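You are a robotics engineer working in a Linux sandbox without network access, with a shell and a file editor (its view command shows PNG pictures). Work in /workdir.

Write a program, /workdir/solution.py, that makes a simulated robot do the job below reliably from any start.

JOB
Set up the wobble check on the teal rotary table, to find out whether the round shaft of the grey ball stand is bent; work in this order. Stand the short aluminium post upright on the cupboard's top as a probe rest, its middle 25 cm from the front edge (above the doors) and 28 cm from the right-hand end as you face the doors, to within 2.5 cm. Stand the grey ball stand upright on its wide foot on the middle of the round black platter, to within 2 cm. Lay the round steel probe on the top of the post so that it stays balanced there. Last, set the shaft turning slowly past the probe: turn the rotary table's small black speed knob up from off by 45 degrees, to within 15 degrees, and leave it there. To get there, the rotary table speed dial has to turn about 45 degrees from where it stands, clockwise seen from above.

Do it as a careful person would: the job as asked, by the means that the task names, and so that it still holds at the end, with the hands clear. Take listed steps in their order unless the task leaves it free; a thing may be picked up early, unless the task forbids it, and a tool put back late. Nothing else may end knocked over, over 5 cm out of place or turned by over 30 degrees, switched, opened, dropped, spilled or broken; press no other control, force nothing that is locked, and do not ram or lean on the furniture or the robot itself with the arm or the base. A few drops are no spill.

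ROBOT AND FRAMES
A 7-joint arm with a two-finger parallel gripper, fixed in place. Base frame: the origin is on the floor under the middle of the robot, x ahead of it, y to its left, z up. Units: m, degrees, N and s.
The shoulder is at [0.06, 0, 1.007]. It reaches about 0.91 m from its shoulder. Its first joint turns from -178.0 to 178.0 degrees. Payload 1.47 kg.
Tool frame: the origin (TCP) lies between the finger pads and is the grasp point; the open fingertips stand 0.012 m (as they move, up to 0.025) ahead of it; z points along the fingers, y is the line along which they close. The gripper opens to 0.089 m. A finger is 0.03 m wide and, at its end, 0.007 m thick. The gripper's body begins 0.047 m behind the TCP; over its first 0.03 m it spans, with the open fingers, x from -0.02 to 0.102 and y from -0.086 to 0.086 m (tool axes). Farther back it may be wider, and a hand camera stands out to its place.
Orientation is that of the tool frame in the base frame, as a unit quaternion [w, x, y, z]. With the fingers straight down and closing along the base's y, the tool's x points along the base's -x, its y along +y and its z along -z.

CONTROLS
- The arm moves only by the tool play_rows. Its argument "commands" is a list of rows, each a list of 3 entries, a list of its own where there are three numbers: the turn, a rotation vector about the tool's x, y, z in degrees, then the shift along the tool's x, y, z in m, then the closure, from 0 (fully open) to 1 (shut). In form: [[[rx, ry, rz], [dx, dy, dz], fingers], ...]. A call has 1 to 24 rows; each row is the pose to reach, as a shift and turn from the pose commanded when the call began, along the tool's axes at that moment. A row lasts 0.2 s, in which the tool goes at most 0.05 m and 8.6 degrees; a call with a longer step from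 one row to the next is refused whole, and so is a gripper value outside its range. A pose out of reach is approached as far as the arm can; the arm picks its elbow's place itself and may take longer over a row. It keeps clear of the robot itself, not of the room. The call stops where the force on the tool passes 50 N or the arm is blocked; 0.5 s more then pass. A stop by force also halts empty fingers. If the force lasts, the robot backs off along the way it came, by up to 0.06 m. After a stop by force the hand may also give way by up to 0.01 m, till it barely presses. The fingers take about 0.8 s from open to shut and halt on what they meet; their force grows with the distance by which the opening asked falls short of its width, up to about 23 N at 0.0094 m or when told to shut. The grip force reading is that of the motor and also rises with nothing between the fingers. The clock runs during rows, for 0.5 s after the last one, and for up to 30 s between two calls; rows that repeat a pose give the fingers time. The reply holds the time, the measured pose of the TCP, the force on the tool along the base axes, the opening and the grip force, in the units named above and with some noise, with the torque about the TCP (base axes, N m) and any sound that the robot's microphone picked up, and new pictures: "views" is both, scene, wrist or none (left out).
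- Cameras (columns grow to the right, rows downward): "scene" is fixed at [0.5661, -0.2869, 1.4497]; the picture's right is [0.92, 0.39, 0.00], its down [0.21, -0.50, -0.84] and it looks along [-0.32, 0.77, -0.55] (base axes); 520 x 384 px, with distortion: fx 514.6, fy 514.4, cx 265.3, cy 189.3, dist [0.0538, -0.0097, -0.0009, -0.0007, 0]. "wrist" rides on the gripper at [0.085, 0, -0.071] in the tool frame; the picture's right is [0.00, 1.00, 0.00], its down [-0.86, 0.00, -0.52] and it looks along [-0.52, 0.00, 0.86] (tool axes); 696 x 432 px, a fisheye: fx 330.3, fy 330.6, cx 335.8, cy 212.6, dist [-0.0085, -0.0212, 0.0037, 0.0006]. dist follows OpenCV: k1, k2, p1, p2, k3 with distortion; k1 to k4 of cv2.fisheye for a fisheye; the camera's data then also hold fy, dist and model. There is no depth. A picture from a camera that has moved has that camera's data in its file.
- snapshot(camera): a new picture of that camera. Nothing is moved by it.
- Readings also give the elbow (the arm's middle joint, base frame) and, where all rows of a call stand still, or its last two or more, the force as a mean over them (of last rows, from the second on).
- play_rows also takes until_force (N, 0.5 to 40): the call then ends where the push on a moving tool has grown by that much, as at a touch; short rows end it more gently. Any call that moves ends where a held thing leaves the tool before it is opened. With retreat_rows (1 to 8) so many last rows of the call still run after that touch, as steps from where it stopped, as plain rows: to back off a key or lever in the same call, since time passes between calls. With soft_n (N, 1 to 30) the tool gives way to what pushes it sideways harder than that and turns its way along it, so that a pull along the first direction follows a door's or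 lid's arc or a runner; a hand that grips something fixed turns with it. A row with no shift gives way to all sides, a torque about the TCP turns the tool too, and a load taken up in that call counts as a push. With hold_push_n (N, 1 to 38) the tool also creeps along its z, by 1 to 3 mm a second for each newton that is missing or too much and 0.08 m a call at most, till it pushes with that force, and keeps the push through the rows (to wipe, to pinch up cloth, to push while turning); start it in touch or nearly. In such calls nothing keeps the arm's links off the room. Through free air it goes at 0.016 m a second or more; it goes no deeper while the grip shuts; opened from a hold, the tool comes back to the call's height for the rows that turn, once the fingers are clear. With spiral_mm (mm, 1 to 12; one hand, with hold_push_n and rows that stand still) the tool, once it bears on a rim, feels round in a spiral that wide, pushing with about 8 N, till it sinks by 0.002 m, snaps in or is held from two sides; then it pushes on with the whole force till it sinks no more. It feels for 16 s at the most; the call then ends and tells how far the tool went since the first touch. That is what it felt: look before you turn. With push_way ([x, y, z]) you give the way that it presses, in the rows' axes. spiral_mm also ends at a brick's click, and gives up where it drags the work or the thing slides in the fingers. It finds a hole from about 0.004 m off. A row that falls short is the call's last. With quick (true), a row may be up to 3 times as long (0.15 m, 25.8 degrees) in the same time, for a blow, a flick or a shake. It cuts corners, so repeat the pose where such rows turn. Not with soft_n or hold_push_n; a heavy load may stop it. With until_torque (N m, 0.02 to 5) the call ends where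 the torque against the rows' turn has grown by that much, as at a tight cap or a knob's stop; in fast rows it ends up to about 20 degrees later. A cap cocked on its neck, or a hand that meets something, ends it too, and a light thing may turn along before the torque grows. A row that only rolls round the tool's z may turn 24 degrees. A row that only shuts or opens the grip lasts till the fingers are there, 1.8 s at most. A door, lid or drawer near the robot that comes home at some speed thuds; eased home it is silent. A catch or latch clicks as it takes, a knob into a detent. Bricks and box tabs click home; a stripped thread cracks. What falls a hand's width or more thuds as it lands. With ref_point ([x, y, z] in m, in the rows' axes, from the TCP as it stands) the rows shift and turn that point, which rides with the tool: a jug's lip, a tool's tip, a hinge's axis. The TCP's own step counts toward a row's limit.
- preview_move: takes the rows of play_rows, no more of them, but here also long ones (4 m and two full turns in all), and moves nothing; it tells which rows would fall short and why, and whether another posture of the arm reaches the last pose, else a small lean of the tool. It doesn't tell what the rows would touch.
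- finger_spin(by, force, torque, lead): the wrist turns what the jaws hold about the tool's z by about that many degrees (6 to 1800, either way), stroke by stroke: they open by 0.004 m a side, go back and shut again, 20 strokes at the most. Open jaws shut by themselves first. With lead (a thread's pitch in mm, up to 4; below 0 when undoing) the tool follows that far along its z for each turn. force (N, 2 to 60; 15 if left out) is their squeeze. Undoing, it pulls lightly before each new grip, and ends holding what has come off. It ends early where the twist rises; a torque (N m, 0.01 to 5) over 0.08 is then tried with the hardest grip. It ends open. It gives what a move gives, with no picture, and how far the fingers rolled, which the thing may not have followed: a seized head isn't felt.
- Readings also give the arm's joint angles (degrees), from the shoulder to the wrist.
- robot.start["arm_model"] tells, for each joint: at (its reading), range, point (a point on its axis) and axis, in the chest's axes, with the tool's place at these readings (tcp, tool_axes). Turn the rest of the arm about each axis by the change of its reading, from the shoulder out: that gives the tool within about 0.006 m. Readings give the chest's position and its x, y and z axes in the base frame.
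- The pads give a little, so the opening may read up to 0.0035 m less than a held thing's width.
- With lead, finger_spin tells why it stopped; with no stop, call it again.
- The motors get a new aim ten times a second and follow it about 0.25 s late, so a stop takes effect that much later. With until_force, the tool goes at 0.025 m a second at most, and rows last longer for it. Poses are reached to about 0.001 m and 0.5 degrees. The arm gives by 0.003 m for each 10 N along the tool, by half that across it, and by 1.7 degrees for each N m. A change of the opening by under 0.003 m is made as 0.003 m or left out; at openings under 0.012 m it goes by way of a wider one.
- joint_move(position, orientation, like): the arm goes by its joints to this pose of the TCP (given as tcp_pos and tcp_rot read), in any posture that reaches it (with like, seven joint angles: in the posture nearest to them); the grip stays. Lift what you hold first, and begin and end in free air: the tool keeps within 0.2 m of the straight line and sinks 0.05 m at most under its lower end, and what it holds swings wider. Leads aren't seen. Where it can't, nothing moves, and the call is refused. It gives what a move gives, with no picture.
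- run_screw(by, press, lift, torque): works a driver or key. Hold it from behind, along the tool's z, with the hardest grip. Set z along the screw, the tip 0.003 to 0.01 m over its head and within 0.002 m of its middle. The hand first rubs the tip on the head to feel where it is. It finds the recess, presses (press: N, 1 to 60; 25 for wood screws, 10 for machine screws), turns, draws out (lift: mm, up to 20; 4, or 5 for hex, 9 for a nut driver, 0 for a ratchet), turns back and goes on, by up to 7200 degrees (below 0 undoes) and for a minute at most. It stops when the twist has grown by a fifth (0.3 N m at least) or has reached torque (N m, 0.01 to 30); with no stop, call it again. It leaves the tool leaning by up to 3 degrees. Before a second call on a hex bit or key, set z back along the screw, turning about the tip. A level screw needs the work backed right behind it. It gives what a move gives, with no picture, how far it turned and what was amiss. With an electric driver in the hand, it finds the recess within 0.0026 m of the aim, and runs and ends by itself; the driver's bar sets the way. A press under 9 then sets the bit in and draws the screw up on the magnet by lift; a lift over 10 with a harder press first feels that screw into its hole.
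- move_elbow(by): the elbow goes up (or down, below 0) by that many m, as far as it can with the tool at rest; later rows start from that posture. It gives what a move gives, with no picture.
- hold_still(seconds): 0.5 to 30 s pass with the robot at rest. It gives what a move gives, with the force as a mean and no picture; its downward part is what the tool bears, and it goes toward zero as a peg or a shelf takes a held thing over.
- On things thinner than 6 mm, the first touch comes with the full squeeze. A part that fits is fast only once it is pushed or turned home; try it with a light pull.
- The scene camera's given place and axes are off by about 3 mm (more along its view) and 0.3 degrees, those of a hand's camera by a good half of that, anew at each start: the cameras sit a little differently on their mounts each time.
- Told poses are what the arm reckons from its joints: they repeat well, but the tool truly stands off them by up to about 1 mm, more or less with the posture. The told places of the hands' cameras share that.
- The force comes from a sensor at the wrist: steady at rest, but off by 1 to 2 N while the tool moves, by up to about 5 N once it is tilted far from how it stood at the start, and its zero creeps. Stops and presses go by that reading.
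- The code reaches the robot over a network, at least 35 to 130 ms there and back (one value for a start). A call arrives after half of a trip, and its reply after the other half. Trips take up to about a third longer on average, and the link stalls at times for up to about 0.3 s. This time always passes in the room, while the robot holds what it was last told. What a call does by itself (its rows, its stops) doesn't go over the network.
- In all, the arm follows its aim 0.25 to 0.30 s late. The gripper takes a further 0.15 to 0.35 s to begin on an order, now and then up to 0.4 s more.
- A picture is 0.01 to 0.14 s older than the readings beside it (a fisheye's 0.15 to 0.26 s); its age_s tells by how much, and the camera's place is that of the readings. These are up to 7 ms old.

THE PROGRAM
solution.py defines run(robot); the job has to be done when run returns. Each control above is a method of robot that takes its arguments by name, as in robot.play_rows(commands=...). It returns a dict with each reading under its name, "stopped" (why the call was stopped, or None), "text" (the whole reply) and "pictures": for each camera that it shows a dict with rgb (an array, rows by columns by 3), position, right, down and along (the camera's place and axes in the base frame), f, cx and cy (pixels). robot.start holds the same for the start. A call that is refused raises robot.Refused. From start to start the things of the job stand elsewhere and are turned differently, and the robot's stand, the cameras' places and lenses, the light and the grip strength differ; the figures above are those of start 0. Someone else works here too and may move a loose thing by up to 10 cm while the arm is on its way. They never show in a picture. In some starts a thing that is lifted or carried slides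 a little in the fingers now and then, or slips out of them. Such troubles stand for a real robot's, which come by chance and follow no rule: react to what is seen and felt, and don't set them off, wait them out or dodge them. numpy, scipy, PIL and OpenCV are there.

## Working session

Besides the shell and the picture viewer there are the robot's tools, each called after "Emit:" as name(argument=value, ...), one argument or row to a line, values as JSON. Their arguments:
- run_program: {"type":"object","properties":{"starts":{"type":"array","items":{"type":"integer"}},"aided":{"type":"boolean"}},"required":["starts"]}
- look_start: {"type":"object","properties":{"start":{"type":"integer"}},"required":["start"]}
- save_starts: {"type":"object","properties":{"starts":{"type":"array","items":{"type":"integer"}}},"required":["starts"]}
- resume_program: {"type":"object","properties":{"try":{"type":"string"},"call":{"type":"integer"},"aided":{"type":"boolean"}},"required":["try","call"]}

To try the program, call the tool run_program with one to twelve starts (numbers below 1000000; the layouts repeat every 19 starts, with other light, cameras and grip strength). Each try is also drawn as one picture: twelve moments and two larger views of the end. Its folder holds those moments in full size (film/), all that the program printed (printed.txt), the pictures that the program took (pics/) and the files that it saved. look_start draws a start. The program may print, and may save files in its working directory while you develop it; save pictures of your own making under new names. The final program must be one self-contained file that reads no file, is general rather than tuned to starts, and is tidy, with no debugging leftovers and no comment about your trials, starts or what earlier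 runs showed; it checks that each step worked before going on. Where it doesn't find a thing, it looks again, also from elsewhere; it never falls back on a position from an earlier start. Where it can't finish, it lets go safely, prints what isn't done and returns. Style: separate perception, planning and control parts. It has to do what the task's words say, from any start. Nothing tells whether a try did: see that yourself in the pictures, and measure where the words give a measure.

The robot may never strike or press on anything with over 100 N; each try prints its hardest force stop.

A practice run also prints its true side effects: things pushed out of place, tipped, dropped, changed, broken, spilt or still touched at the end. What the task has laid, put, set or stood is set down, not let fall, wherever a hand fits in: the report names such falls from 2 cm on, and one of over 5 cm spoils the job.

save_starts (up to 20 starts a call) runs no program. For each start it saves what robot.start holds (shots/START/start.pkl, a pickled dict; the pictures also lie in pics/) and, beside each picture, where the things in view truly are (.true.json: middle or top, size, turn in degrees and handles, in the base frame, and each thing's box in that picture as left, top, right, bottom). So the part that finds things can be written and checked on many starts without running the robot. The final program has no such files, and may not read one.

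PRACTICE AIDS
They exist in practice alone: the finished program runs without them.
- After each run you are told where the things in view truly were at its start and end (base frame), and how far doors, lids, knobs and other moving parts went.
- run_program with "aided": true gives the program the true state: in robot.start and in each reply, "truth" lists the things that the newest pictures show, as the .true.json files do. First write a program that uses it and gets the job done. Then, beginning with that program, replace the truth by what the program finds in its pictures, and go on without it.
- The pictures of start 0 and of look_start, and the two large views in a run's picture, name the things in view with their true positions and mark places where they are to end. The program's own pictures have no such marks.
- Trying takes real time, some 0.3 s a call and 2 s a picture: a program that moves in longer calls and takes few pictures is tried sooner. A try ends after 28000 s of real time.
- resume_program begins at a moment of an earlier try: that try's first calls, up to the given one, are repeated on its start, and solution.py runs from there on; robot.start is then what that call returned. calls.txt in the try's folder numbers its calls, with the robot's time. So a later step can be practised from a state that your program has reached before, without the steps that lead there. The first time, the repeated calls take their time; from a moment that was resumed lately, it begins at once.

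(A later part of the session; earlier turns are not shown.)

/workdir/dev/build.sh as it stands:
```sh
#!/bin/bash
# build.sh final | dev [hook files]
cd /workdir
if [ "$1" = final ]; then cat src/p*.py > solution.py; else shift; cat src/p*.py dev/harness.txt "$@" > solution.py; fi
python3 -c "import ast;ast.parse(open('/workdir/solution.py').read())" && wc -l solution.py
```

```bash
cd /workdir; cat src/p5_world.py src/p7_arm.py
```

```text
# ======================================================================================
# Perception: what is known of the room
# ======================================================================================

KNOB = "speed knob"


def height_range(thing, pose):
    heights = pose.outward(thing.shell)[..., 2]
    return heights.min(-1), heights.max(-1)


class World:
    """The bench, the loose things as they were last seen, and the room that all of them take up."""
    MAP_STEP, CLUTTER_HEIGHT = 0.004, 0.035
    LEANING_DOUBT = 0.12        # by so much a leaning pose has to fit better than a plain one

    def __init__(self, bench, mount):
        self.bench, self.mount = bench, mount
        self.poses = {}
        self.before = {}        # each thing's pose when it last stood upright or left the hand
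        self.false_leads = {thing: [] for thing in THINGS}
        self.cells = np.arange(0, CUPBOARD_DEPTH, self.MAP_STEP), np.arange(0, 0.7, self.MAP_STEP)     # back, left
        self.clutter = np.ones([len(ticks) for ticks in self.cells], np.float32)
        self.knob_angle = 0.0

    def prepared(self, view):
        """The view anew, with all that the bench tells about the camera's mounting and the colours."""
        view = View(view.picture, view.tool, view.opening)
        view.remount(self.mount)
        view.cast = self.bench.colour_cast(view)
        view.off_mat = self.bench.off_mat(view)
        return view

    def spots(self, thing, step):
        """Points on which the thing may rest; for the probe they include the post's top."""
        points = self.bench.area(step)
        points[:, 2] = self.bench.support(points)
        if thing is PROBE and POST in self.poses:
            post = self.poses[POST]
            over = POST.distance(post.inward(points * [1, 1, 0] + post.at * UP)) < 0
            points[over, 2] = height_range(POST, post)[1]
        return points

    def sight_of(self, thing, view):
        """The view without the pixels at which something else stands in front of the thing."""
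        pose, (rows, columns) = self.poses[thing], view.clear.shape
        rays = view.rays(lattice(np.arange(2, rows, 5), np.arange(2, columns, 5))[:, ::-1])
        distance = np.linalg.norm(pose.at - view.camera.at)
        near = np.linalg.norm(view.camera.at + distance * rays - pose.at, axis=1) < 0.08
        points = view.camera.at + rays[near, None] * (distance - span(0.012, 0.14, 0.005))[:, None]
        free = np.ones(len(rays), np.float32)
        free[near] = self.clearance(points, height_range(thing, pose)[0], thing).min(1, initial=1.0) > 0.001
        return view.masked(cv2.resize(free.reshape(len(range(2, rows, 5)), -1), (columns, rows)))

    def update(self, things, views):
        """Looks for the things where they were last, or else all over the top; returns those not found."""
        fits = {thing: refit(thing, [self.sight_of(thing, view) for view in views], self.poses[thing])
                for thing in things if thing in self.poses}
        known = {thing: self.poses.pop(thing) for thing in fits}
        self.poses.update({thing: pose for thing, (pose, score) in fits.items() if score >= thing.sure_from})
        if POST in known and PROBE in self.poses and self.lies_on(self.poses[PROBE], known[POST]):
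            self.poses[POST] = known[POST]      # its top is hidden, but it holds the probe up
        for thing in things:
            if thing not in self.poses:
                self.find(thing, views, [fits[thing]] if thing in fits else [])
        return [thing for thing in things if thing not in self.poses]

    def find(self, thing, views, fits):
        """Notes the best of the given fits and of those from all over the top, if it is good enough."""
        def ranked(found, extra_doubt=0.0):
            return sorted(((pose, score - self.doubt(thing, pose) - extra_doubt) for pose, score in found),
                          key=lambda fit: -fit[1])

        fits = ranked(fits + search(thing, views, partial(self.spots, thing)))
        if not fits or fits[0][1] < (thing.found_from if thing is PROBE else thing.sure_from):
            fits += ranked(self.leaning_fits(thing, views, fits[:3]), self.LEANING_DOUBT)
        pose, score = max(fits, key=lambda fit: fit[1], default=(None, 0.0))
        if score >= thing.found_from:
            self.poses[thing] = self.top_first(pose) if thing is POST else pose
            if is_upright(pose):
                self.before[thing] = pose

    def top_first(self, post):
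        """The post's pose with z toward its top. The ends look alike, but it falls where it leans, top first."""
        before = self.before.get(POST, post)
        way = before.axis + before.axis[2] * (post.at - before.at) * [1, 1, 0] / POST_HEIGHT
        return post if is_upright(post) or post.axis @ way > 0 else Pose(post.at, post.axes * [1, -1, -1])

    def leaning_fits(self, thing, views, plain_fits):
        """Poses in which the thing leans on something, with their scores."""
        if thing is PROBE:
            for other, pose in self.poses.items():
                views = [view.masked(1 - view.covered_by(pose.outward(other.shell))) for view in views]
            return [search_case_edge(views, self.bench.table)]
        return [(pose, score) for pose, score in (refit_leaning(thing, views, start) for start, _ in plain_fits)
                if self.clearance(pose.outward(thing.shell), self.bench.top).min() < 0.006]

    def doubt(self, thing, pose):
        """What to take off a sighting's score: all if it is inside of something, some if it may be mistaken."""
        points, floor = pose.outward(thing.shell), height_range(thing, pose)[0]
        if min(self.clearance(points, floor, thing).min(), floor - self.bench.top) < -0.008:
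            return np.inf
        misled = sum(np.linalg.norm(pose.at - lead) < 0.02 for lead in self.false_leads[thing])
        return 0.15 * misled + 0.25 * ramp(self.clutter_distance(points), 0.014, 0.007).mean()

    def confirm(self, thing, view):
        """The thing's pose from a close look; raises Trouble if it is no longer where it was seen."""
        view, before = self.sight_of(thing, view), self.poses[thing]
        if thing.match(view, before[None])[1][0] < ENOUGH_SEEN:
            return before
        del self.poses[thing]
        pose, score = refit(thing, [view], before)
        if score < 0.85 * thing.found_from or np.linalg.norm(pose.at - before.at) > 0.012:
            self.false_leads[thing].append(before.at)
            raise Trouble(f"the {thing.name} is not where it was seen")
        self.poses[thing] = pose
        return pose

    @staticmethod
    def lies_on(probe, post):
        return abs(probe.at[2] - height_range(POST, post)[1] - PROBE_RADIUS) < 0.004 \
            and np.linalg.norm((probe.at - post.at)[:2]) < POST_SIDE / 2

    def map_clutter(self, views):
        """Notes how far each place on the top is from other things: what is very bright or dark in all pictures."""
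        points = self.bench.corner.outward(lattice(*self.cells, [0.015])).reshape(*self.clutter.shape, 3)
        odd, shown = np.ones(points.shape[:2], bool), np.zeros(points.shape[:2], bool)
        for view in views:
            pixels = view.project(points)
            light, seen = sample(blurred(view.light, 1.5), pixels), sample(view.clear, pixels) > 0.99
            usual = cv2.medianBlur(np.uint8(40 * np.where(seen, light, np.median(light))), 51) / 40
            odd &= ~seen | (light > usual + 0.25) | (light < usual - 0.6)
            shown |= seen
        shown &= (self.clearance(points, self.bench.top) > 0.02) & (self.cells[0][:, None] > 0.02)
        taken = cv2.morphologyEx(np.uint8(np.where(shown, odd, self.clutter < 0)), cv2.MORPH_CLOSE, np.ones((5, 5)))
        outside, inside = (cv2.distanceTransform(mask, cv2.DIST_L2, 3) for mask in (1 - taken, taken))
        self.clutter = self.MAP_STEP * np.where(taken, 0.5 - inside, outside - 0.5)

    def clutter_distance(self, points):
        local = self.bench.corner.inward(points)
        cells = np.clip(local[..., 1::-1] / self.MAP_STEP, 0, np.array(self.clutter.shape[::-1]) - 1)
        return np.maximum(sample(self.clutter, cells), local[..., 2] - self.CLUTTER_HEIGHT)

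    def clearance(self, points, floor, without=None):
        """Each point's distance from the wall and from all that is known to stand higher than the floor."""
        table, above = self.bench.table.inward(points), floor + 0.004 - self.bench.table.at[2]
        distances = [CUPBOARD_DEPTH - 0.02 - self.bench.corner.inward(points)[..., 0]]
        if CASE_TOP > above:
            distances.append(block_distance(table, (CASE_FRONT, -CASE_SIDE, CASE_FOOT),
                                            (CASE_BACK, CASE_SIDE, CASE_TOP)))
        if 0.0 > above:
            distances.append(round_distance(table, PLATTER_RADIUS, CASE_FOOT, 0.0))
        if KNOB_TOP > above and without is not KNOB:
            distances.append(round_distance(table - (KNOB_AT, 0, 0), KNOB_RADIUS, CASE_TOP, KNOB_TOP))
        distances += [thing.distance(pose.inward(points)) for thing, pose in self.poses.items()
                      if thing is not without and height_range(thing, pose)[1] > floor + 0.004]
        return np.min(distances, axis=0)


# ======================================================================================
# Control
# ======================================================================================

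class Arm:
    """Moves of the arm and the fingers, each checked against the readings."""
    MAX_ROWS, ROWS_LATE = 24, 2     # in one call; between an event and the stop
    FAST, CARRYING, GUARDED, CREEPING = 0.04, 0.015, 0.004, 0.0015      # m in a row

    def __init__(self, robot):
        self.robot, self.reading = robot, robot.start
        chest = Pose(np.array(robot.start["chest position"]), np.array(robot.start["chest axes"]).T)
        self.reach = Reach(chest.outward(np.array(robot.start["arm_model"]["point"][1])))
        self.aimed_opening = min(self.opening, MAX_OPENING)
        self.held = None

    @property
    def pose(self):
        w, x, y, z = self.reading["tcp_rot"]
        return Pose(np.array(self.reading["tcp_pos"]), Rotation.from_quat([x, y, z, w]).as_matrix())

    @property
    def opening(self):
        return self.reading["width"]

    def call(self, control, **arguments):
        try:
            return getattr(self.robot, control)(**arguments)
        except self.robot.Refused as refusal:
            raise Trouble(f"the robot refused: {refusal}") from None

    def view(self, camera="wrist"):
        picture = self.call("snapshot", camera=camera)["pictures"][camera]
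        return View(picture, self.pose, self.opening) if camera == "wrist" else View(picture)

    def rows(self, poses):
        steps = self.pose.inverse() @ poses
        closure = float(np.clip(1 - self.aimed_opening / MAX_OPENING, 0, 1))
        return [[turn.tolist(), shift.tolist(), closure]
                for turn, shift in zip(Rotation.from_matrix(steps.axes).as_rotvec(degrees=True), steps.at)]

    def can_follow(self, waypoints):
        legs = [self.reach.line(start, end, 0.3, 45.0) for start, end in zip([self.pose] + waypoints, waypoints)]
        rows = [row for leg in legs for row in self.rows(leg)]
        try:
            return "would fall short" not in self.call("preview_move", commands=rows)["text"]
        except Trouble:
            return False

    def play(self, target, step, turn=7.0, **options):
        """Goes straight toward the target; tells whether something stopped the arm on the way."""
        line = self.reach.line(self.pose, target, step, turn)
        for first in range(0, len(line.at), self.MAX_ROWS):
            self.reading = self.call("play_rows", commands=self.rows(line[first:first + self.MAX_ROWS]), **options)
            if self.held and self.opening < self.held.grip_width - 0.006:
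                reached = np.argmin(np.linalg.norm(line.at - self.pose.at, axis=1) / step
                                    + angle_between(line, self.pose) / turn)
                name, self.held = self.held.name, None
                raise Slip(name, line[max(reached - self.ROWS_LATE, 0)])
            if self.reading["stopped"]:
                return True
        return False

    def check_arrival(self, target):
        if np.linalg.norm(self.pose.at - target.at) > 0.005 or angle_between(self.pose, target) > 3:
            raise Trouble("the arm did not get where it should")

    def move(self, target, step=FAST, turn=7.0, **options):
        self.play(target, step, turn, **options)
        self.check_arrival(target)

    def fly(self, target):
        """Goes to a pose well above everything, in a fresh posture."""
        quaternion = np.roll(Rotation.from_matrix(target.axes).as_quat(), 1)
        self.reading = self.call("joint_move", position=target.at.tolist(), orientation=quaternion.tolist(),
                                 like=self.reach.posture(target))
        self.check_arrival(target)

    def rise_to(self, height, step=FAST):
        if self.pose.at[2] < height - 0.005:
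            self.play(self.pose.at_height(height), step)

    def feel_down(self, target, step=CREEPING):
        """Goes down toward the target until the hand is stopped twice at the same height; tells whether it was."""
        stopped_at = np.inf
        for _ in range(8):
            if not self.play(target, step, until_force=3.0):
                self.check_arrival(target)
                return False
            if self.pose.at[2] > stopped_at - 0.002:
                return True
            stopped_at, step = self.pose.at[2], 0.001
        raise Trouble("the hand is hindered on its way down")

    def set_opening(self, opening, **options):
        self.aimed_opening = opening
        self.play(self.pose, self.FAST, **options)

    def close_on(self, width, name, **options):
        self.set_opening(0.0, **options)
        if abs(self.opening - width) > 0.005:
            raise Trouble(f"the fingers did not get hold of the {name}")

    def is_empty(self):
        """Shuts the fingers to find out whether anything is between them."""
        self.set_opening(0.0)
        return self.opening < 0.006

    def release(self):
        """Opens gently: first just enough to lose touch."""
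        self.held, width = None, self.opening
        self.set_opening(width + 0.006)
        self.set_opening(width + RELEASE_GAP)
```

```bash
cd /workdir; cat dev/harness.txt; dev/build.sh dev dev/hook_post.txt
```

```text
# ---------------- development harness (not part of the final program)
import builtins as _b, pickle as _pk, time as _t, traceback as _tb
_log = open('log.txt', 'w'); _t0 = _t.time()
def print(*a): _b.print(*a, file=_log, flush=True)
class _Stop(BaseException): pass
class _Proxy:
    def __init__(s, r):
        s._r, s.start, s.Refused, s.n, s.last, s.shots, s.truth = r, r.start, r.Refused, 0, r.start, [], {}
        s.note(r.start)
    def note(s, rep):
        for t in rep.get('truth') or []: s.truth[t['name']] = t
    def short(s):
        o = ''
        for n, k in (('short aluminium post', 'P'), ('grey ball stand', 'S'), ('steel probe', 'R')):
            t = s.truth.get(n)
            if t: o += f" {k}{t['centre']}/{t['yaw']:.0f}/{t['tilt']}".replace(', ', ',')
        return o
    def __getattr__(s, name):
        f = getattr(s._r, name)
        def g(**kw):
            s.n += 1
            if s.n > 700 or _t.time() - _t0 > 1500: raise _Stop()
            who = '<'.join(x.name for x in _tb.extract_stack()[-7:-2][::-1] if x.name not in ('run', 'call', 'play', '<genexpr>', '<listcomp>'))
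            try: rep = f(**kw)
            except s.Refused as e:
                print(s.n, name, who, 'REFUSED', e); raise
            s.note(rep)
            if name == 'snapshot':
                pic = dict(rep['pictures'][kw['camera']]); pic['rgb'] = cv2.imencode('.png', pic['rgb'])[1]
                w, x, y, z = s.last['tcp_rot']
                s.shots.append(dict(tag=who, n=s.n, pic=pic, truth=dict(s.truth), p=np.array(s.last['tcp_pos']), R=Rotation.from_quat([x, y, z, w]).as_matrix(), w=s.last['width']))
                print(s.n, 'SNAP', len(s.shots) - 1, who, s.short())
            elif name == 'preview_move': print(s.n, 'preview', rep['text'][:150].split('truth')[0].strip())
            else:
                s.last = l = rep; w, x, y, z = l['tcp_rot']
                an = tool_angles(Rotation.from_quat([x, y, z, w]).as_matrix()).round().tolist()
                print(s.n, who, f"t{l['clock']} p{l['tcp_pos']} a{an} F{l['ft_force']} w{l['width']} q{[round(v) for v in l['joint angles']]}".replace(', ', ','),
                      'STOP ' + l['stopped'][:60] if l['stopped'] else '', l.get('heard', ''), 'SHORT' if 'out of reach' in l['text'] else '')
            return rep
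        return g
def _d(p): return f"{p.at.round(3).tolist()} ax{p.axis.round(2).tolist()}".replace(', ', ',')
_refit, _search, _knob, _fit, _corner = refit, search, read_knob, fit_table, find_corner
_depth = [0]
def refit(thing, views, pose):
    p, sc = _refit(thing, views, pose)
    if not _depth[0]: print('      refit', thing.name, _d(p), f'{sc:.2f}')
    return p, sc
def search(thing, views, spots):
    _depth[0] += 1; t = _t.time(); F = sorted(_search(thing, views, spots), key=lambda f: -f[1]); _depth[0] -= 1
    print('      search', thing.name, f'{_t.time()-t:.0f}s', ' | '.join(f'{_d(p)} {sc:.2f}' for p, sc in F[:3])); return F
_find = World.find
def _f(self, thing, views, fits):
    _find(self, thing, views, fits); print('      found', thing.name, _d(self.poses[thing]) if thing in self.poses else None)
World.find = _f
def read_knob(v, b):
    m, a = _knob(v, b); print('      knob', m.round(4), round(a, 1)); return m, a
def fit_table(v, r):
    t, m = _fit(v, r); print('      table', t.at.round(4), heading_of(t.axes[:, 0]).round(1), 'mount', m.round(4)); return t, m
def find_corner(v, t):
    c = _corner(v, t); print('      corner', c.at.round(4), heading_of(c.axes[:, 0]).round(1), 'goal', Bench(t, c).post_goal.round(4)); return c
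_work = Job.work
def _w(self):
    try: _work(self)
    except Exception: print(_tb.format_exc()); raise
Job.work = _w
def run(robot):
    r = _Proxy(robot); job = Job(r)
    try:
        _hook(job, r); job.run()
    except _Stop: print('HARNESS STOP')
    except Exception: print(_tb.format_exc()); _b.print('CRASH', _tb.format_exc()[-300:])
    _pk.dump(r.shots, open('log.pkl', 'wb'))
    print('real', round(_t.time() - _t0))
    _log.close()
    _b.print(' '.join(l.strip().replace('Trouble: the ', '')[:34] + ';' for l in open('log.txt') if l[:1].isalpha() and 'slipped' not in l)[:420], open('log.txt').read().count('slipped'), 'slips')
def _hook(job, r): pass
1822 solution.py
```

```bash
cd /workdir; cat src/p6_plan.py src/p1_base.py
```

```text
# ======================================================================================
# Planning
# ======================================================================================

HOVER = 0.11            # above a grasp, for a close look
SLIDE_ROOM = 0.03       # left free under a tall thing in the hand, in case it slides down
RELEASE_GAP = 0.014     # how much wider than a thing the fingers are when they leave it
GRASP_GAPS = {0.03: 0.0, RELEASE_GAP: 1.0, 0.009: 2.5}      # and when they come to it, with a cost for each
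GRASP_LEEWAY = 4.5      # rather than use a grasp so much costlier than the best, a thing is first put aside
KNOB_OPENING, KNOB_GRIP = 0.05, 0.008

# Where the hand's camera looks from: back and left of the platter, height over the top, heading from "back", tilt.
FROM_RIGHT, FROM_FRONT = (-0.04, 0.05, 0.40, 90.0, 30.0), (-0.20, 0.22, 0.43, 0.0, 38.0)
FROM_LEFT, OVER_KNOB = (-0.08, -0.02, 0.36, -80.0, 25.0), (-0.17, 0.0, 0.36, 0.0, 35.0)
OVER_LEFT, OVER_BACK = (-0.08, 0.17, 0.34, 60.0, 40.0), (-0.02, 0.13, 0.34, 20.0, 45.0)
SURVEYS = ((FROM_FRONT, FROM_RIGHT), (OVER_KNOB, OVER_LEFT), (FROM_LEFT, OVER_BACK))


def station_pose(table, station):
    """The tool's pose that puts the camera at a station."""
    back, left, height, heading, tilt = station
    return table @ Pose(np.array([back, left, CASE_FOOT + height]), tool_axes(heading, tilt)) \
        @ Pose(-HAND_CAMERA, np.eye(3))


class Reach:
    """What suits the arm, judged from its shoulder."""

    def __init__(self, shoulder):
        self.shoulder = shoulder

    def wrist(self, tool):
        return tool.at - WRIST_BEHIND_TCP * tool.axis - self.shoulder

    def roll(self, tool):
        """About the angle of the last joint, which cannot pass half a turn."""
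        return wrap(heading_of(self.wrist(tool)) - tool_angles(tool.axes)[0])

    def posture(self, tool):
        """Joint angles like those with which the arm should take the pose: elbow up, in line with the hand."""
        return [float(heading_of(self.wrist(tool))), 0.0, 0.0, 85.0, 0.0, 80.0, float(self.roll(tool))]

    def cost(self, tools):
        """How awkward each pose is, together with the way down to it; infinite where it is not to be had."""
        _, tilt, lean = tool_angles(tools.axes)
        stretch, roll = np.linalg.norm(self.wrist(tools.raised(HOVER)), axis=-1), abs(self.roll(tools))
        cost = (abs(tilt) / 30 + abs(lean) / 10 + 2 * ramp(roll, 90, 165)
                + 3 * ramp(stretch, 0.675, 0.72) + 3 * ramp(stretch, 0.40, 0.28))
        return np.where((tilt > -51) & (tilt < 62) & (abs(lean) < 22) & (stretch < 0.72) & (roll < 165), cost, np.inf)

    def line(self, start, end, step, turn):
        """Poses along the straight way, at most step and turn apart, turning the way that the last joint can."""
        first, last = tool_angles(start.axes), tool_angles(end.axes)
        swing = wrap(heading_of(self.wrist(end)) - heading_of(self.wrist(start)))
        last[0] = first[0] + swing - self.roll(end) + self.roll(start)
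        count = np.ceil(max(np.linalg.norm(end.at - start.at) / step, np.linalg.norm(last - first) / turn, 1))
        shares = np.arange(1, count + 1)[:, None] / count
        return Pose(start.at + shares * (end.at - start.at), tool_axes(*(first + shares * (last - first)).T))


@dataclass
class Plan:
    """A way to move a thing from its start to its goal. The grip is the tool's pose in the thing's frame."""
    thing: object
    start: Pose
    goal: Pose
    grip: Pose
    opening: float
    approach_height: float = None
    carry_height: float = None

    @property
    def pick(self):
        return self.start @ self.grip

    @property
    def place(self):
        return self.goal @ self.grip

    @property
    def lowest(self):
        """The height of the open hand's lowest point at the grasp."""
        return self.pick.outward(hand_points(self.opening))[:, 2].min()

    @property
    def waypoints(self):
        return [self.pick.at_height(self.approach_height), self.pick, self.pick.at_height(self.carry_height),
                self.place.at_height(self.carry_height), self.place, self.place.raised(HOVER)]


class Planner:
    """Chooses grasps, goals and heights that keep the hand clear of everything."""

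    def __init__(self, world, reach):
        self.world, self.reach = world, reach
        self.failures = []      # the plans that did not work

    def goals(self, thing):
        """The poses that the job allows for the thing, and a cost for each."""
        bench, turns = self.world.bench, span(0, 345, 15)
        headings, rest = bench.left + turns, thing.rests[0]
        if thing is STAND:
            return rest.poses(np.tile(bench.table.at, (len(turns), 1)), headings), np.zeros(len(turns))
        if thing is PROBE:      # best pointing at the stand's shaft
            top = self.world.poses[POST].at + POST_HEIGHT / 2 * UP
            return rest.poses(np.tile(top, (len(turns), 1)), headings), abs(wrap(turns, 180)) / 20
        return rest.poses(np.tile(bench.post_goal, (len(turns), 1)), headings), abs(wrap(turns, 90)) / 45

    def first_aside(self, thing, goal):
        """What has to be put aside before the thing can go to its goal; or None."""
        poses = self.world.poses
        if thing is PROBE:      # its pose is known well enough to balance it only once it lies flat
            return PROBE if is_steep(poses[PROBE]) else None
        if thing is POST and PROBE in poses and self.world.lies_on(poses[PROBE], poses[POST]):
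            return PROBE
        taken = goal.outward(thing.shell)
        return next((other for other, pose in poses.items()
                     if other is not thing and other.distance(pose.inward(taken)).min() < 0.004), None)

    def crowd_around(self, thing):
        """The thing itself, then the things near it; last those that come before it in the job, if they box it in."""
        poses = self.world.poses
        apart = {other: np.linalg.norm(pose.at - poses[thing].at) for other, pose in poses.items()}
        near = [other for other in sorted(apart, key=apart.get) if apart[other] < 0.11]
        earlier = [other for other in near if THINGS.index(other) < THINGS.index(thing)]
        yield from (other for other in near if other not in earlier)
        yield from (other for other in earlier if self.boxes_in(other, thing))

    def boxes_in(self, other, thing):
        """Whether the thing would be much easier to grasp without the other one."""
        emptier = copy(self.world)
        emptier.poses = {key: pose for key, pose in self.world.poses.items() if key is not other}
        now, without = (Planner(world, self.reach).grasps(thing)[2].min(initial=np.inf)
                        for world in (self.world, emptier))
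        return without < now - 3

    def spare_places(self, thing):
        """Free places to put the thing down as it rests now; for one that has fallen, such that it can be stood up."""
        world, bench, pose = self.world, self.world.bench, self.world.poses[thing]
        back, left, headings = lattice(span(0.06, 0.36, 0.03), span(0.27, 0.51, 0.03), span(0, 330, 30)).T
        rest = PROBE.aslant if thing is PROBE and is_steep(pose) else thing.rests[0 if is_upright(pose) else -1]
        places = rest.poses(bench.corner.outward(np.c_[back, left, 0 * back]), headings)
        costs = np.linalg.norm(places.at - pose.at, axis=1) / 0.2 + 2 * ramp(back, 0.12, 0.06)
        costs += self.crowding(places.raised(0.002).outward(thing.shell), bench.top, thing, 0.03)
        for other in set(world.poses) - {thing}:
            costs += ramp(np.linalg.norm(places.at - world.poses[other].at, axis=1), 0.13, 0.07)
        if thing is not POST:
            costs[np.linalg.norm(places.at - bench.post_goal, axis=1) < 0.09] = np.inf
        if thing is not PROBE and not is_upright(pose):
            tools = (places @ Pose(0.015 * UP, tool_axes(180.0, -42.0))).raised(0.018)
            costs += self.reach.cost(tools) + self.crowding(tools.outward(hand_points(0.06)), bench.top, thing, 0.02)
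        best = np.argsort(costs)[:40]
        return places[best], costs[best]

    def crowding(self, points, floor, without, wanted=0.012):
        """For each set of points, a cost for being nearer to other things than wanted; infinite if they meet."""
        room = self.world.clearance(points, floor, without).min(-1)
        clutter = self.world.clutter_distance(points).min(-1)
        cost = (9 * ramp(room, wanted, 0.0) ** 2 + 0.5 * ramp(room, 0.03, 0.01)
                + 5 * ramp(clutter, wanted, 0.0) + 10 * ramp(clutter, 0.0, -0.01))
        return np.where((room > 0) & (points[..., 2].min(-1) > floor), cost, np.inf)

    def repeats(self, tools, opening):
        """For each pose, a cost for putting the fingertips or the hand where they were in grasps that failed."""
        tips, costs = fingertips(tools, opening)[:, :, None, :2], 0.0
        for failed in self.failures:
            apart = np.linalg.norm(tips - fingertips(failed.pick, failed.opening)[:, :2], axis=-1).min(-1)
            alike = ramp(angle_between(tools, failed.pick), 25, 5) * ramp(apart.max(-1), 0.04, 0.02)
            costs = costs + 2.0 * ramp(apart, 0.016, 0.0).sum(-1) + 4.0 * alike
        return costs

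    def grasps(self, thing):
        """Poses of the tool that hold the thing well and touch nothing else, with their openings and costs."""
        start = self.world.poses[thing]
        floor = height_range(thing, start)[0]
        sides, tilts, places, backs = lattice(thing.grip_sides, span(-175, 180, 5), list(thing.grip_places),
                                              (0.0, 0.017)).T
        tools = start @ Pose(places[:, None] * UP, tool_axes(sides, tilts)) @ Pose(-backs[:, None] * UP, np.eye(3))
        costs = self.reach.cost(tools) + [thing.grip_places[place] for place in places] + 1.5 * (backs > 0)
        best = np.argsort(costs)[:min(1500, np.isfinite(costs).sum())]
        tools, costs = tools[best], costs[best]
        lowest = tools.outward(hand_points(thing.grip_width))[..., 2].min(1)
        tools = tools.raised(np.maximum(floor + 0.002 - lowest, 0.0))

        core = start.outward(span(-thing.length / 2, thing.length / 2, 0.002)[:, None] * UP)
        x, _, z = np.moveaxis((core - tools.at[:, None]) @ tools.axes, -1, 0)
        behind_tips = fingertip_reach(thing.grip_width) - z
        between_pads = 0.002 * ((abs(x) < 0.0145) & (behind_tips > 0.001) & (behind_tips < 0.036)).sum(1)
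        tools, costs = tools[between_pads > 0.007], (costs + ramp(between_pads, 0.02, 0.0))[between_pads > 0.007]

        options = []
        for gap, price in GRASP_GAPS.items():
            points = tools.outward(hand_points(thing.grip_width + gap))
            straddles = thing.distance(start.inward(points)).min(1) > 0.003
            total = costs + price + self.crowding(points, floor, thing) + self.repeats(tools, thing.grip_width + gap)
            options.append(np.where(straddles, total, np.inf))
        costs, openings = np.min(options, 0), thing.grip_width + np.array(list(GRASP_GAPS))[np.argmin(options, 0)]
        good = costs < costs.min(initial=np.inf) + GRASP_LEEWAY
        return tools[good], openings[good], costs[good]

    def plans(self, thing, goals, goal_costs, hand):
        """Plans that are clear of all known things, the best first. The hand is at the given pose now."""
        start = self.world.poses[thing]
        tools, openings, costs = self.grasps(thing)
        grips = start.inverse() @ tools
        costs = costs + abs(self.reach.roll(tools) - self.reach.roll(hand)) / 360
        pairs = np.array([costs[i] + goal_costs + self.reach.cost(goals @ grips[i])
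                          + abs(self.reach.roll(goals @ grips[i]) - self.reach.roll(tools[i])) / 120
                          for i in range(len(costs))]).reshape(len(costs), len(goal_costs))
        ranked, floor = [], height_range(thing, goals[0])[0]
        for i in np.argsort(pairs.min(1))[:40]:
            points = (goals @ grips[i]).outward(hand_points(thing.grip_width + RELEASE_GAP))
            totals = pairs[i] + self.crowding(points, floor, thing)
            ranked += [(totals[j], i, j) for j in np.flatnonzero(np.isfinite(totals))]
        offered = []
        for _, i, j in sorted(ranked):
            plan = Plan(thing, start, goals[j], grips[i], openings[i])
            if len(offered) < 60 and not any(angle_between(plan.pick, other.pick) < 12
                                             and angle_between(plan.place, other.place) < 25 for other in offered):
                offered.append(plan)
                plan.approach_height = self.clear_height(hand, plan.pick, plan.pick.at[2] + HOVER,
                                                         hand_points(MAX_OPENING), 0.03)
                plan.carry_height = self.carry_height(plan)
                if plan.approach_height is not None and plan.carry_height is not None:
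                    yield plan

    def carry_height(self, plan):
        load = plan.grip.inward(plan.thing.shell)
        slide = 0.0 if plan.thing is PROBE else SLIDE_ROOM
        lowest = max(plan.pick.at[2], plan.place.at[2]) + slide + 0.012
        return self.clear_height(plan.pick, plan.place, lowest, np.vstack([load, hand_points(plan.thing.grip_width)]),
                                 0.012, plan.thing, slide)

    def clear_height(self, start, end, lowest, points, margin, without=None, sag=0.0):
        """The least height at which points of the tool's frame pass over everything from start to end; or None."""
        for height in lowest + span(0.0, 0.12, 0.01):
            line = self.reach.line(start.at_height(max(height, start.at[2])), end.at_height(height), 0.015, 10.0)
            swept = line.raised(-sag).outward(points)
            if (self.world.clearance(swept, self.world.bench.top, without).min() > margin
                    and swept[..., 2].min() > self.world.bench.top + World.CLUTTER_HEIGHT - sag):
                return height
        return None

    def knob_axes(self):
        """The tool's axes for taking the knob, such that the whole turn is easy and clear of the things."""
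        headings, costs = span(0, 345, 15), 0.0
        at = np.tile(self.world.bench.knob + KNOB_GRIP * UP, (len(headings), 1))
        for turn in span(-KNOB_TURN, 0.0, 15):
            tools = Pose(at, tool_axes(headings + turn))
            costs = costs + self.reach.cost(tools) + abs(self.reach.roll(tools)) / 180 + self.crowding(
                tools.outward(hand_points(KNOB_OPENING)), self.world.bench.table.at[2] + CASE_TOP, KNOB, 0.02)
        if not np.isfinite(costs.min()):
            raise Trouble("there is no room for the hand at the speed knob")
        return tool_axes(headings[np.argmin(costs)])


"""Sets up the wobble check on the rotary table.

The post goes to its place on the cupboard's top, the ball stand onto the platter, the probe
onto the post, and last the speed knob is turned up. Parts: sizes, geometry, perception,
planning, control, the job. Units are m, degrees and N; points are in the base frame.
"""
from copy import copy
from dataclasses import dataclass, replace
from functools import cache, cached_property, partial
from itertools import islice

import cv2
import numpy as np
from scipy.optimize import least_squares
from scipy.spatial.transform import Rotation

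# ======================================================================================
# What the job asks, and the sizes of the things
# ======================================================================================

POST_FROM_FRONT, POST_FROM_END = 0.25, 0.28
KNOB_TURN = 45.0

POST_SIDE, POST_HEIGHT = 0.040, 0.080
STAND_HEIGHT, STAND_FOOT, STAND_SHAFT = 0.062, 0.026, 0.0122    # the last two are radii
STAND_RIM, STAND_CONE = 0.004, 0.018                            # heights at which the cone begins and ends
PROBE_LENGTH, PROBE_RADIUS = 0.088, 0.008

# The rotary table in its own frame: from the middle of the platter's top, to the back, left and up.
PLATTER_RADIUS, MAT_RADIUS = 0.080, 0.075
CASE_FRONT, CASE_BACK, CASE_SIDE, CASE_TOP, CASE_FOOT = -0.175, 0.085, 0.085, -0.009, -0.064
LABEL_FRONT, LABEL_BACK, LABEL_SIDE = -0.169, -0.094, 0.075
KNOB_AT, KNOB_RADIUS, KNOB_TOP = -0.125, 0.014, 0.015

CUPBOARD_DEPTH, DOOR_THICKNESS = 0.45, 0.019

MAX_OPENING = 0.089
HAND_CAMERA = np.array([0.085, 0.0, -0.071])
WRIST_BEHIND_TCP = 0.247
UP = np.array([0.0, 0.0, 1.0])


class Trouble(Exception):
    """A move or a search did not work out; the step may be tried again."""


class Slip(Trouble):
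    """A thing has left the fingers while the tool was at about the given pose."""

    def __init__(self, name, tool):
        super().__init__(f"the {name} slipped out of the fingers")
        self.tool = tool


# ======================================================================================
# Geometry
# ======================================================================================

def wrap(angle, period=360.0):
    return (angle + period / 2) % period - period / 2


def unit(vector):
    return vector / (np.linalg.norm(vector, axis=-1, keepdims=True) + 1e-12)


def level(heading):
    """The level unit vector with this heading."""
    angle = np.radians(heading)
    return np.stack([np.cos(angle), np.sin(angle), np.zeros_like(angle)], -1)


def heading_of(vector):
    return np.degrees(np.arctan2(vector[..., 1], vector[..., 0]))


def turned(rotation_vector):
    return Rotation.from_rotvec(rotation_vector, degrees=True).as_matrix()


def about_z(angle):
    return turned(np.multiply.outer(angle, UP))


def tool_axes(heading, tilt=0.0, lean=0.0):
    """Fingers down with the camera's side toward the heading, leant sideways, then tilted camera up."""
    return (about_z(heading) @ turned(np.multiply.outer(180.0 + lean, [1, 0, 0]))
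            @ turned(np.multiply.outer(tilt, [0, 1, 0])))


def tool_angles(axes):
    """The heading, tilt and lean that give these tool axes."""
    return np.degrees([np.arctan2(axes[..., 0, 1], -axes[..., 1, 1]), np.arctan2(axes[..., 2, 0], -axes[..., 2, 2]),
                       np.arcsin(np.clip(-axes[..., 2, 1], -1, 1))])


def lattice(*ticks):
    """All combinations of the ticks, one in each row."""
    return np.stack(np.meshgrid(*ticks, indexing="ij"), -1).reshape(-1, len(ticks)).astype(float)


def span(low, high, step):
    return np.linspace(low, high, int(np.ceil((high - low) / step - 1e-9)) + 1)


@dataclass
class Pose:
    """A place and three axes (the columns); with leading dimensions, many of them."""
    at: np.ndarray
    axes: np.ndarray

    def outward(self, points):
        return points @ np.swapaxes(self.axes, -1, -2) + (self.at[:, None] if self.at.ndim > 1 else self.at)

    def inward(self, points):
        return (points - self.at) @ self.axes

    def viewpoint(self, eye):
        """One point in the frame of each of many poses."""
        return np.einsum("nji,nj->ni", self.axes, eye - self.at)

    def __matmul__(self, other):
        return Pose(self.at + (self.axes @ other.at[..., None])[..., 0], self.axes @ other.axes)

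    def __getitem__(self, index):
        return Pose(self.at[index], self.axes[index])

    def inverse(self):
        return Pose(-self.at @ self.axes, self.axes.T)

    def raised(self, by):
        return Pose(self.at + np.multiply.outer(by, UP), self.axes)

    def at_height(self, height):
        return self.raised(height - self.at[2])

    @property
    def axis(self):
        """A thing's long axis, or the way in which the fingers point."""
        return self.axes[..., 2]


def angle_between(first, second):
    """The turn that leads from one pose's axes to the other's."""
    return np.degrees(np.arccos(np.clip(((first.axes * second.axes).sum((-1, -2)) - 1) / 2, -1, 1)))


def fingertip_reach(opening):
    """How far the fingertips stand ahead of the TCP; they swing forward as they close."""
    return np.sqrt(0.055 ** 2 - (opening / 2 - 0.009) ** 2) - 0.030


def fingertips(tool, opening):
    """The middles of the two fingertips."""
    return tool.outward(lattice([0.0], [-opening / 2 - 0.0035, opening / 2 + 0.0035], [fingertip_reach(opening)]))


def hand_blocks(opening):
    """The hand as blocks in the tool frame, each given by its low and high corner."""
    tip, inside = fingertip_reach(opening), opening / 2
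    blocks = [((-0.022, -0.052, -0.085), (0.022, 0.052, -0.047)),
              ((-0.045, -0.055, -0.290), (0.045, 0.055, -0.085)),
              ((-0.058, -0.022, -0.140), (-0.022, 0.022, -0.080)),
              ((0.066, -0.020, -0.095), (0.103, 0.020, -0.052))]
    for start, end, thickness in ((0.0, 0.009, 0.007), (0.009, 0.038, 0.013), (0.038, 0.049, 0.017),
                                  (0.049, 0.056, 0.026), (0.056, 0.061, 0.037), (0.061, 0.095, 0.051 - opening / 9)):
        for low, high in ((inside, inside + thickness), (-inside - thickness, -inside)):
            blocks.append(((-0.016, low, tip - end), (0.016, high, tip - start)))
    return np.array(blocks)


def block_points(low, high, step):
    """Points over the faces of a block."""
    points = lattice(*(span(a, b, step) for a, b in zip(low, high)))
    return points[np.any(np.isclose(points, low) | np.isclose(points, high), axis=1)]


@cache
def hand_points(opening):
    """Points over the hand, closest together on the fingers."""
    return np.vstack([block_points(low, high, 0.008 if low[2] > -0.03 else 0.016 if low[2] > -0.1 else 0.03)
                      for low, high in hand_blocks(opening)])
```

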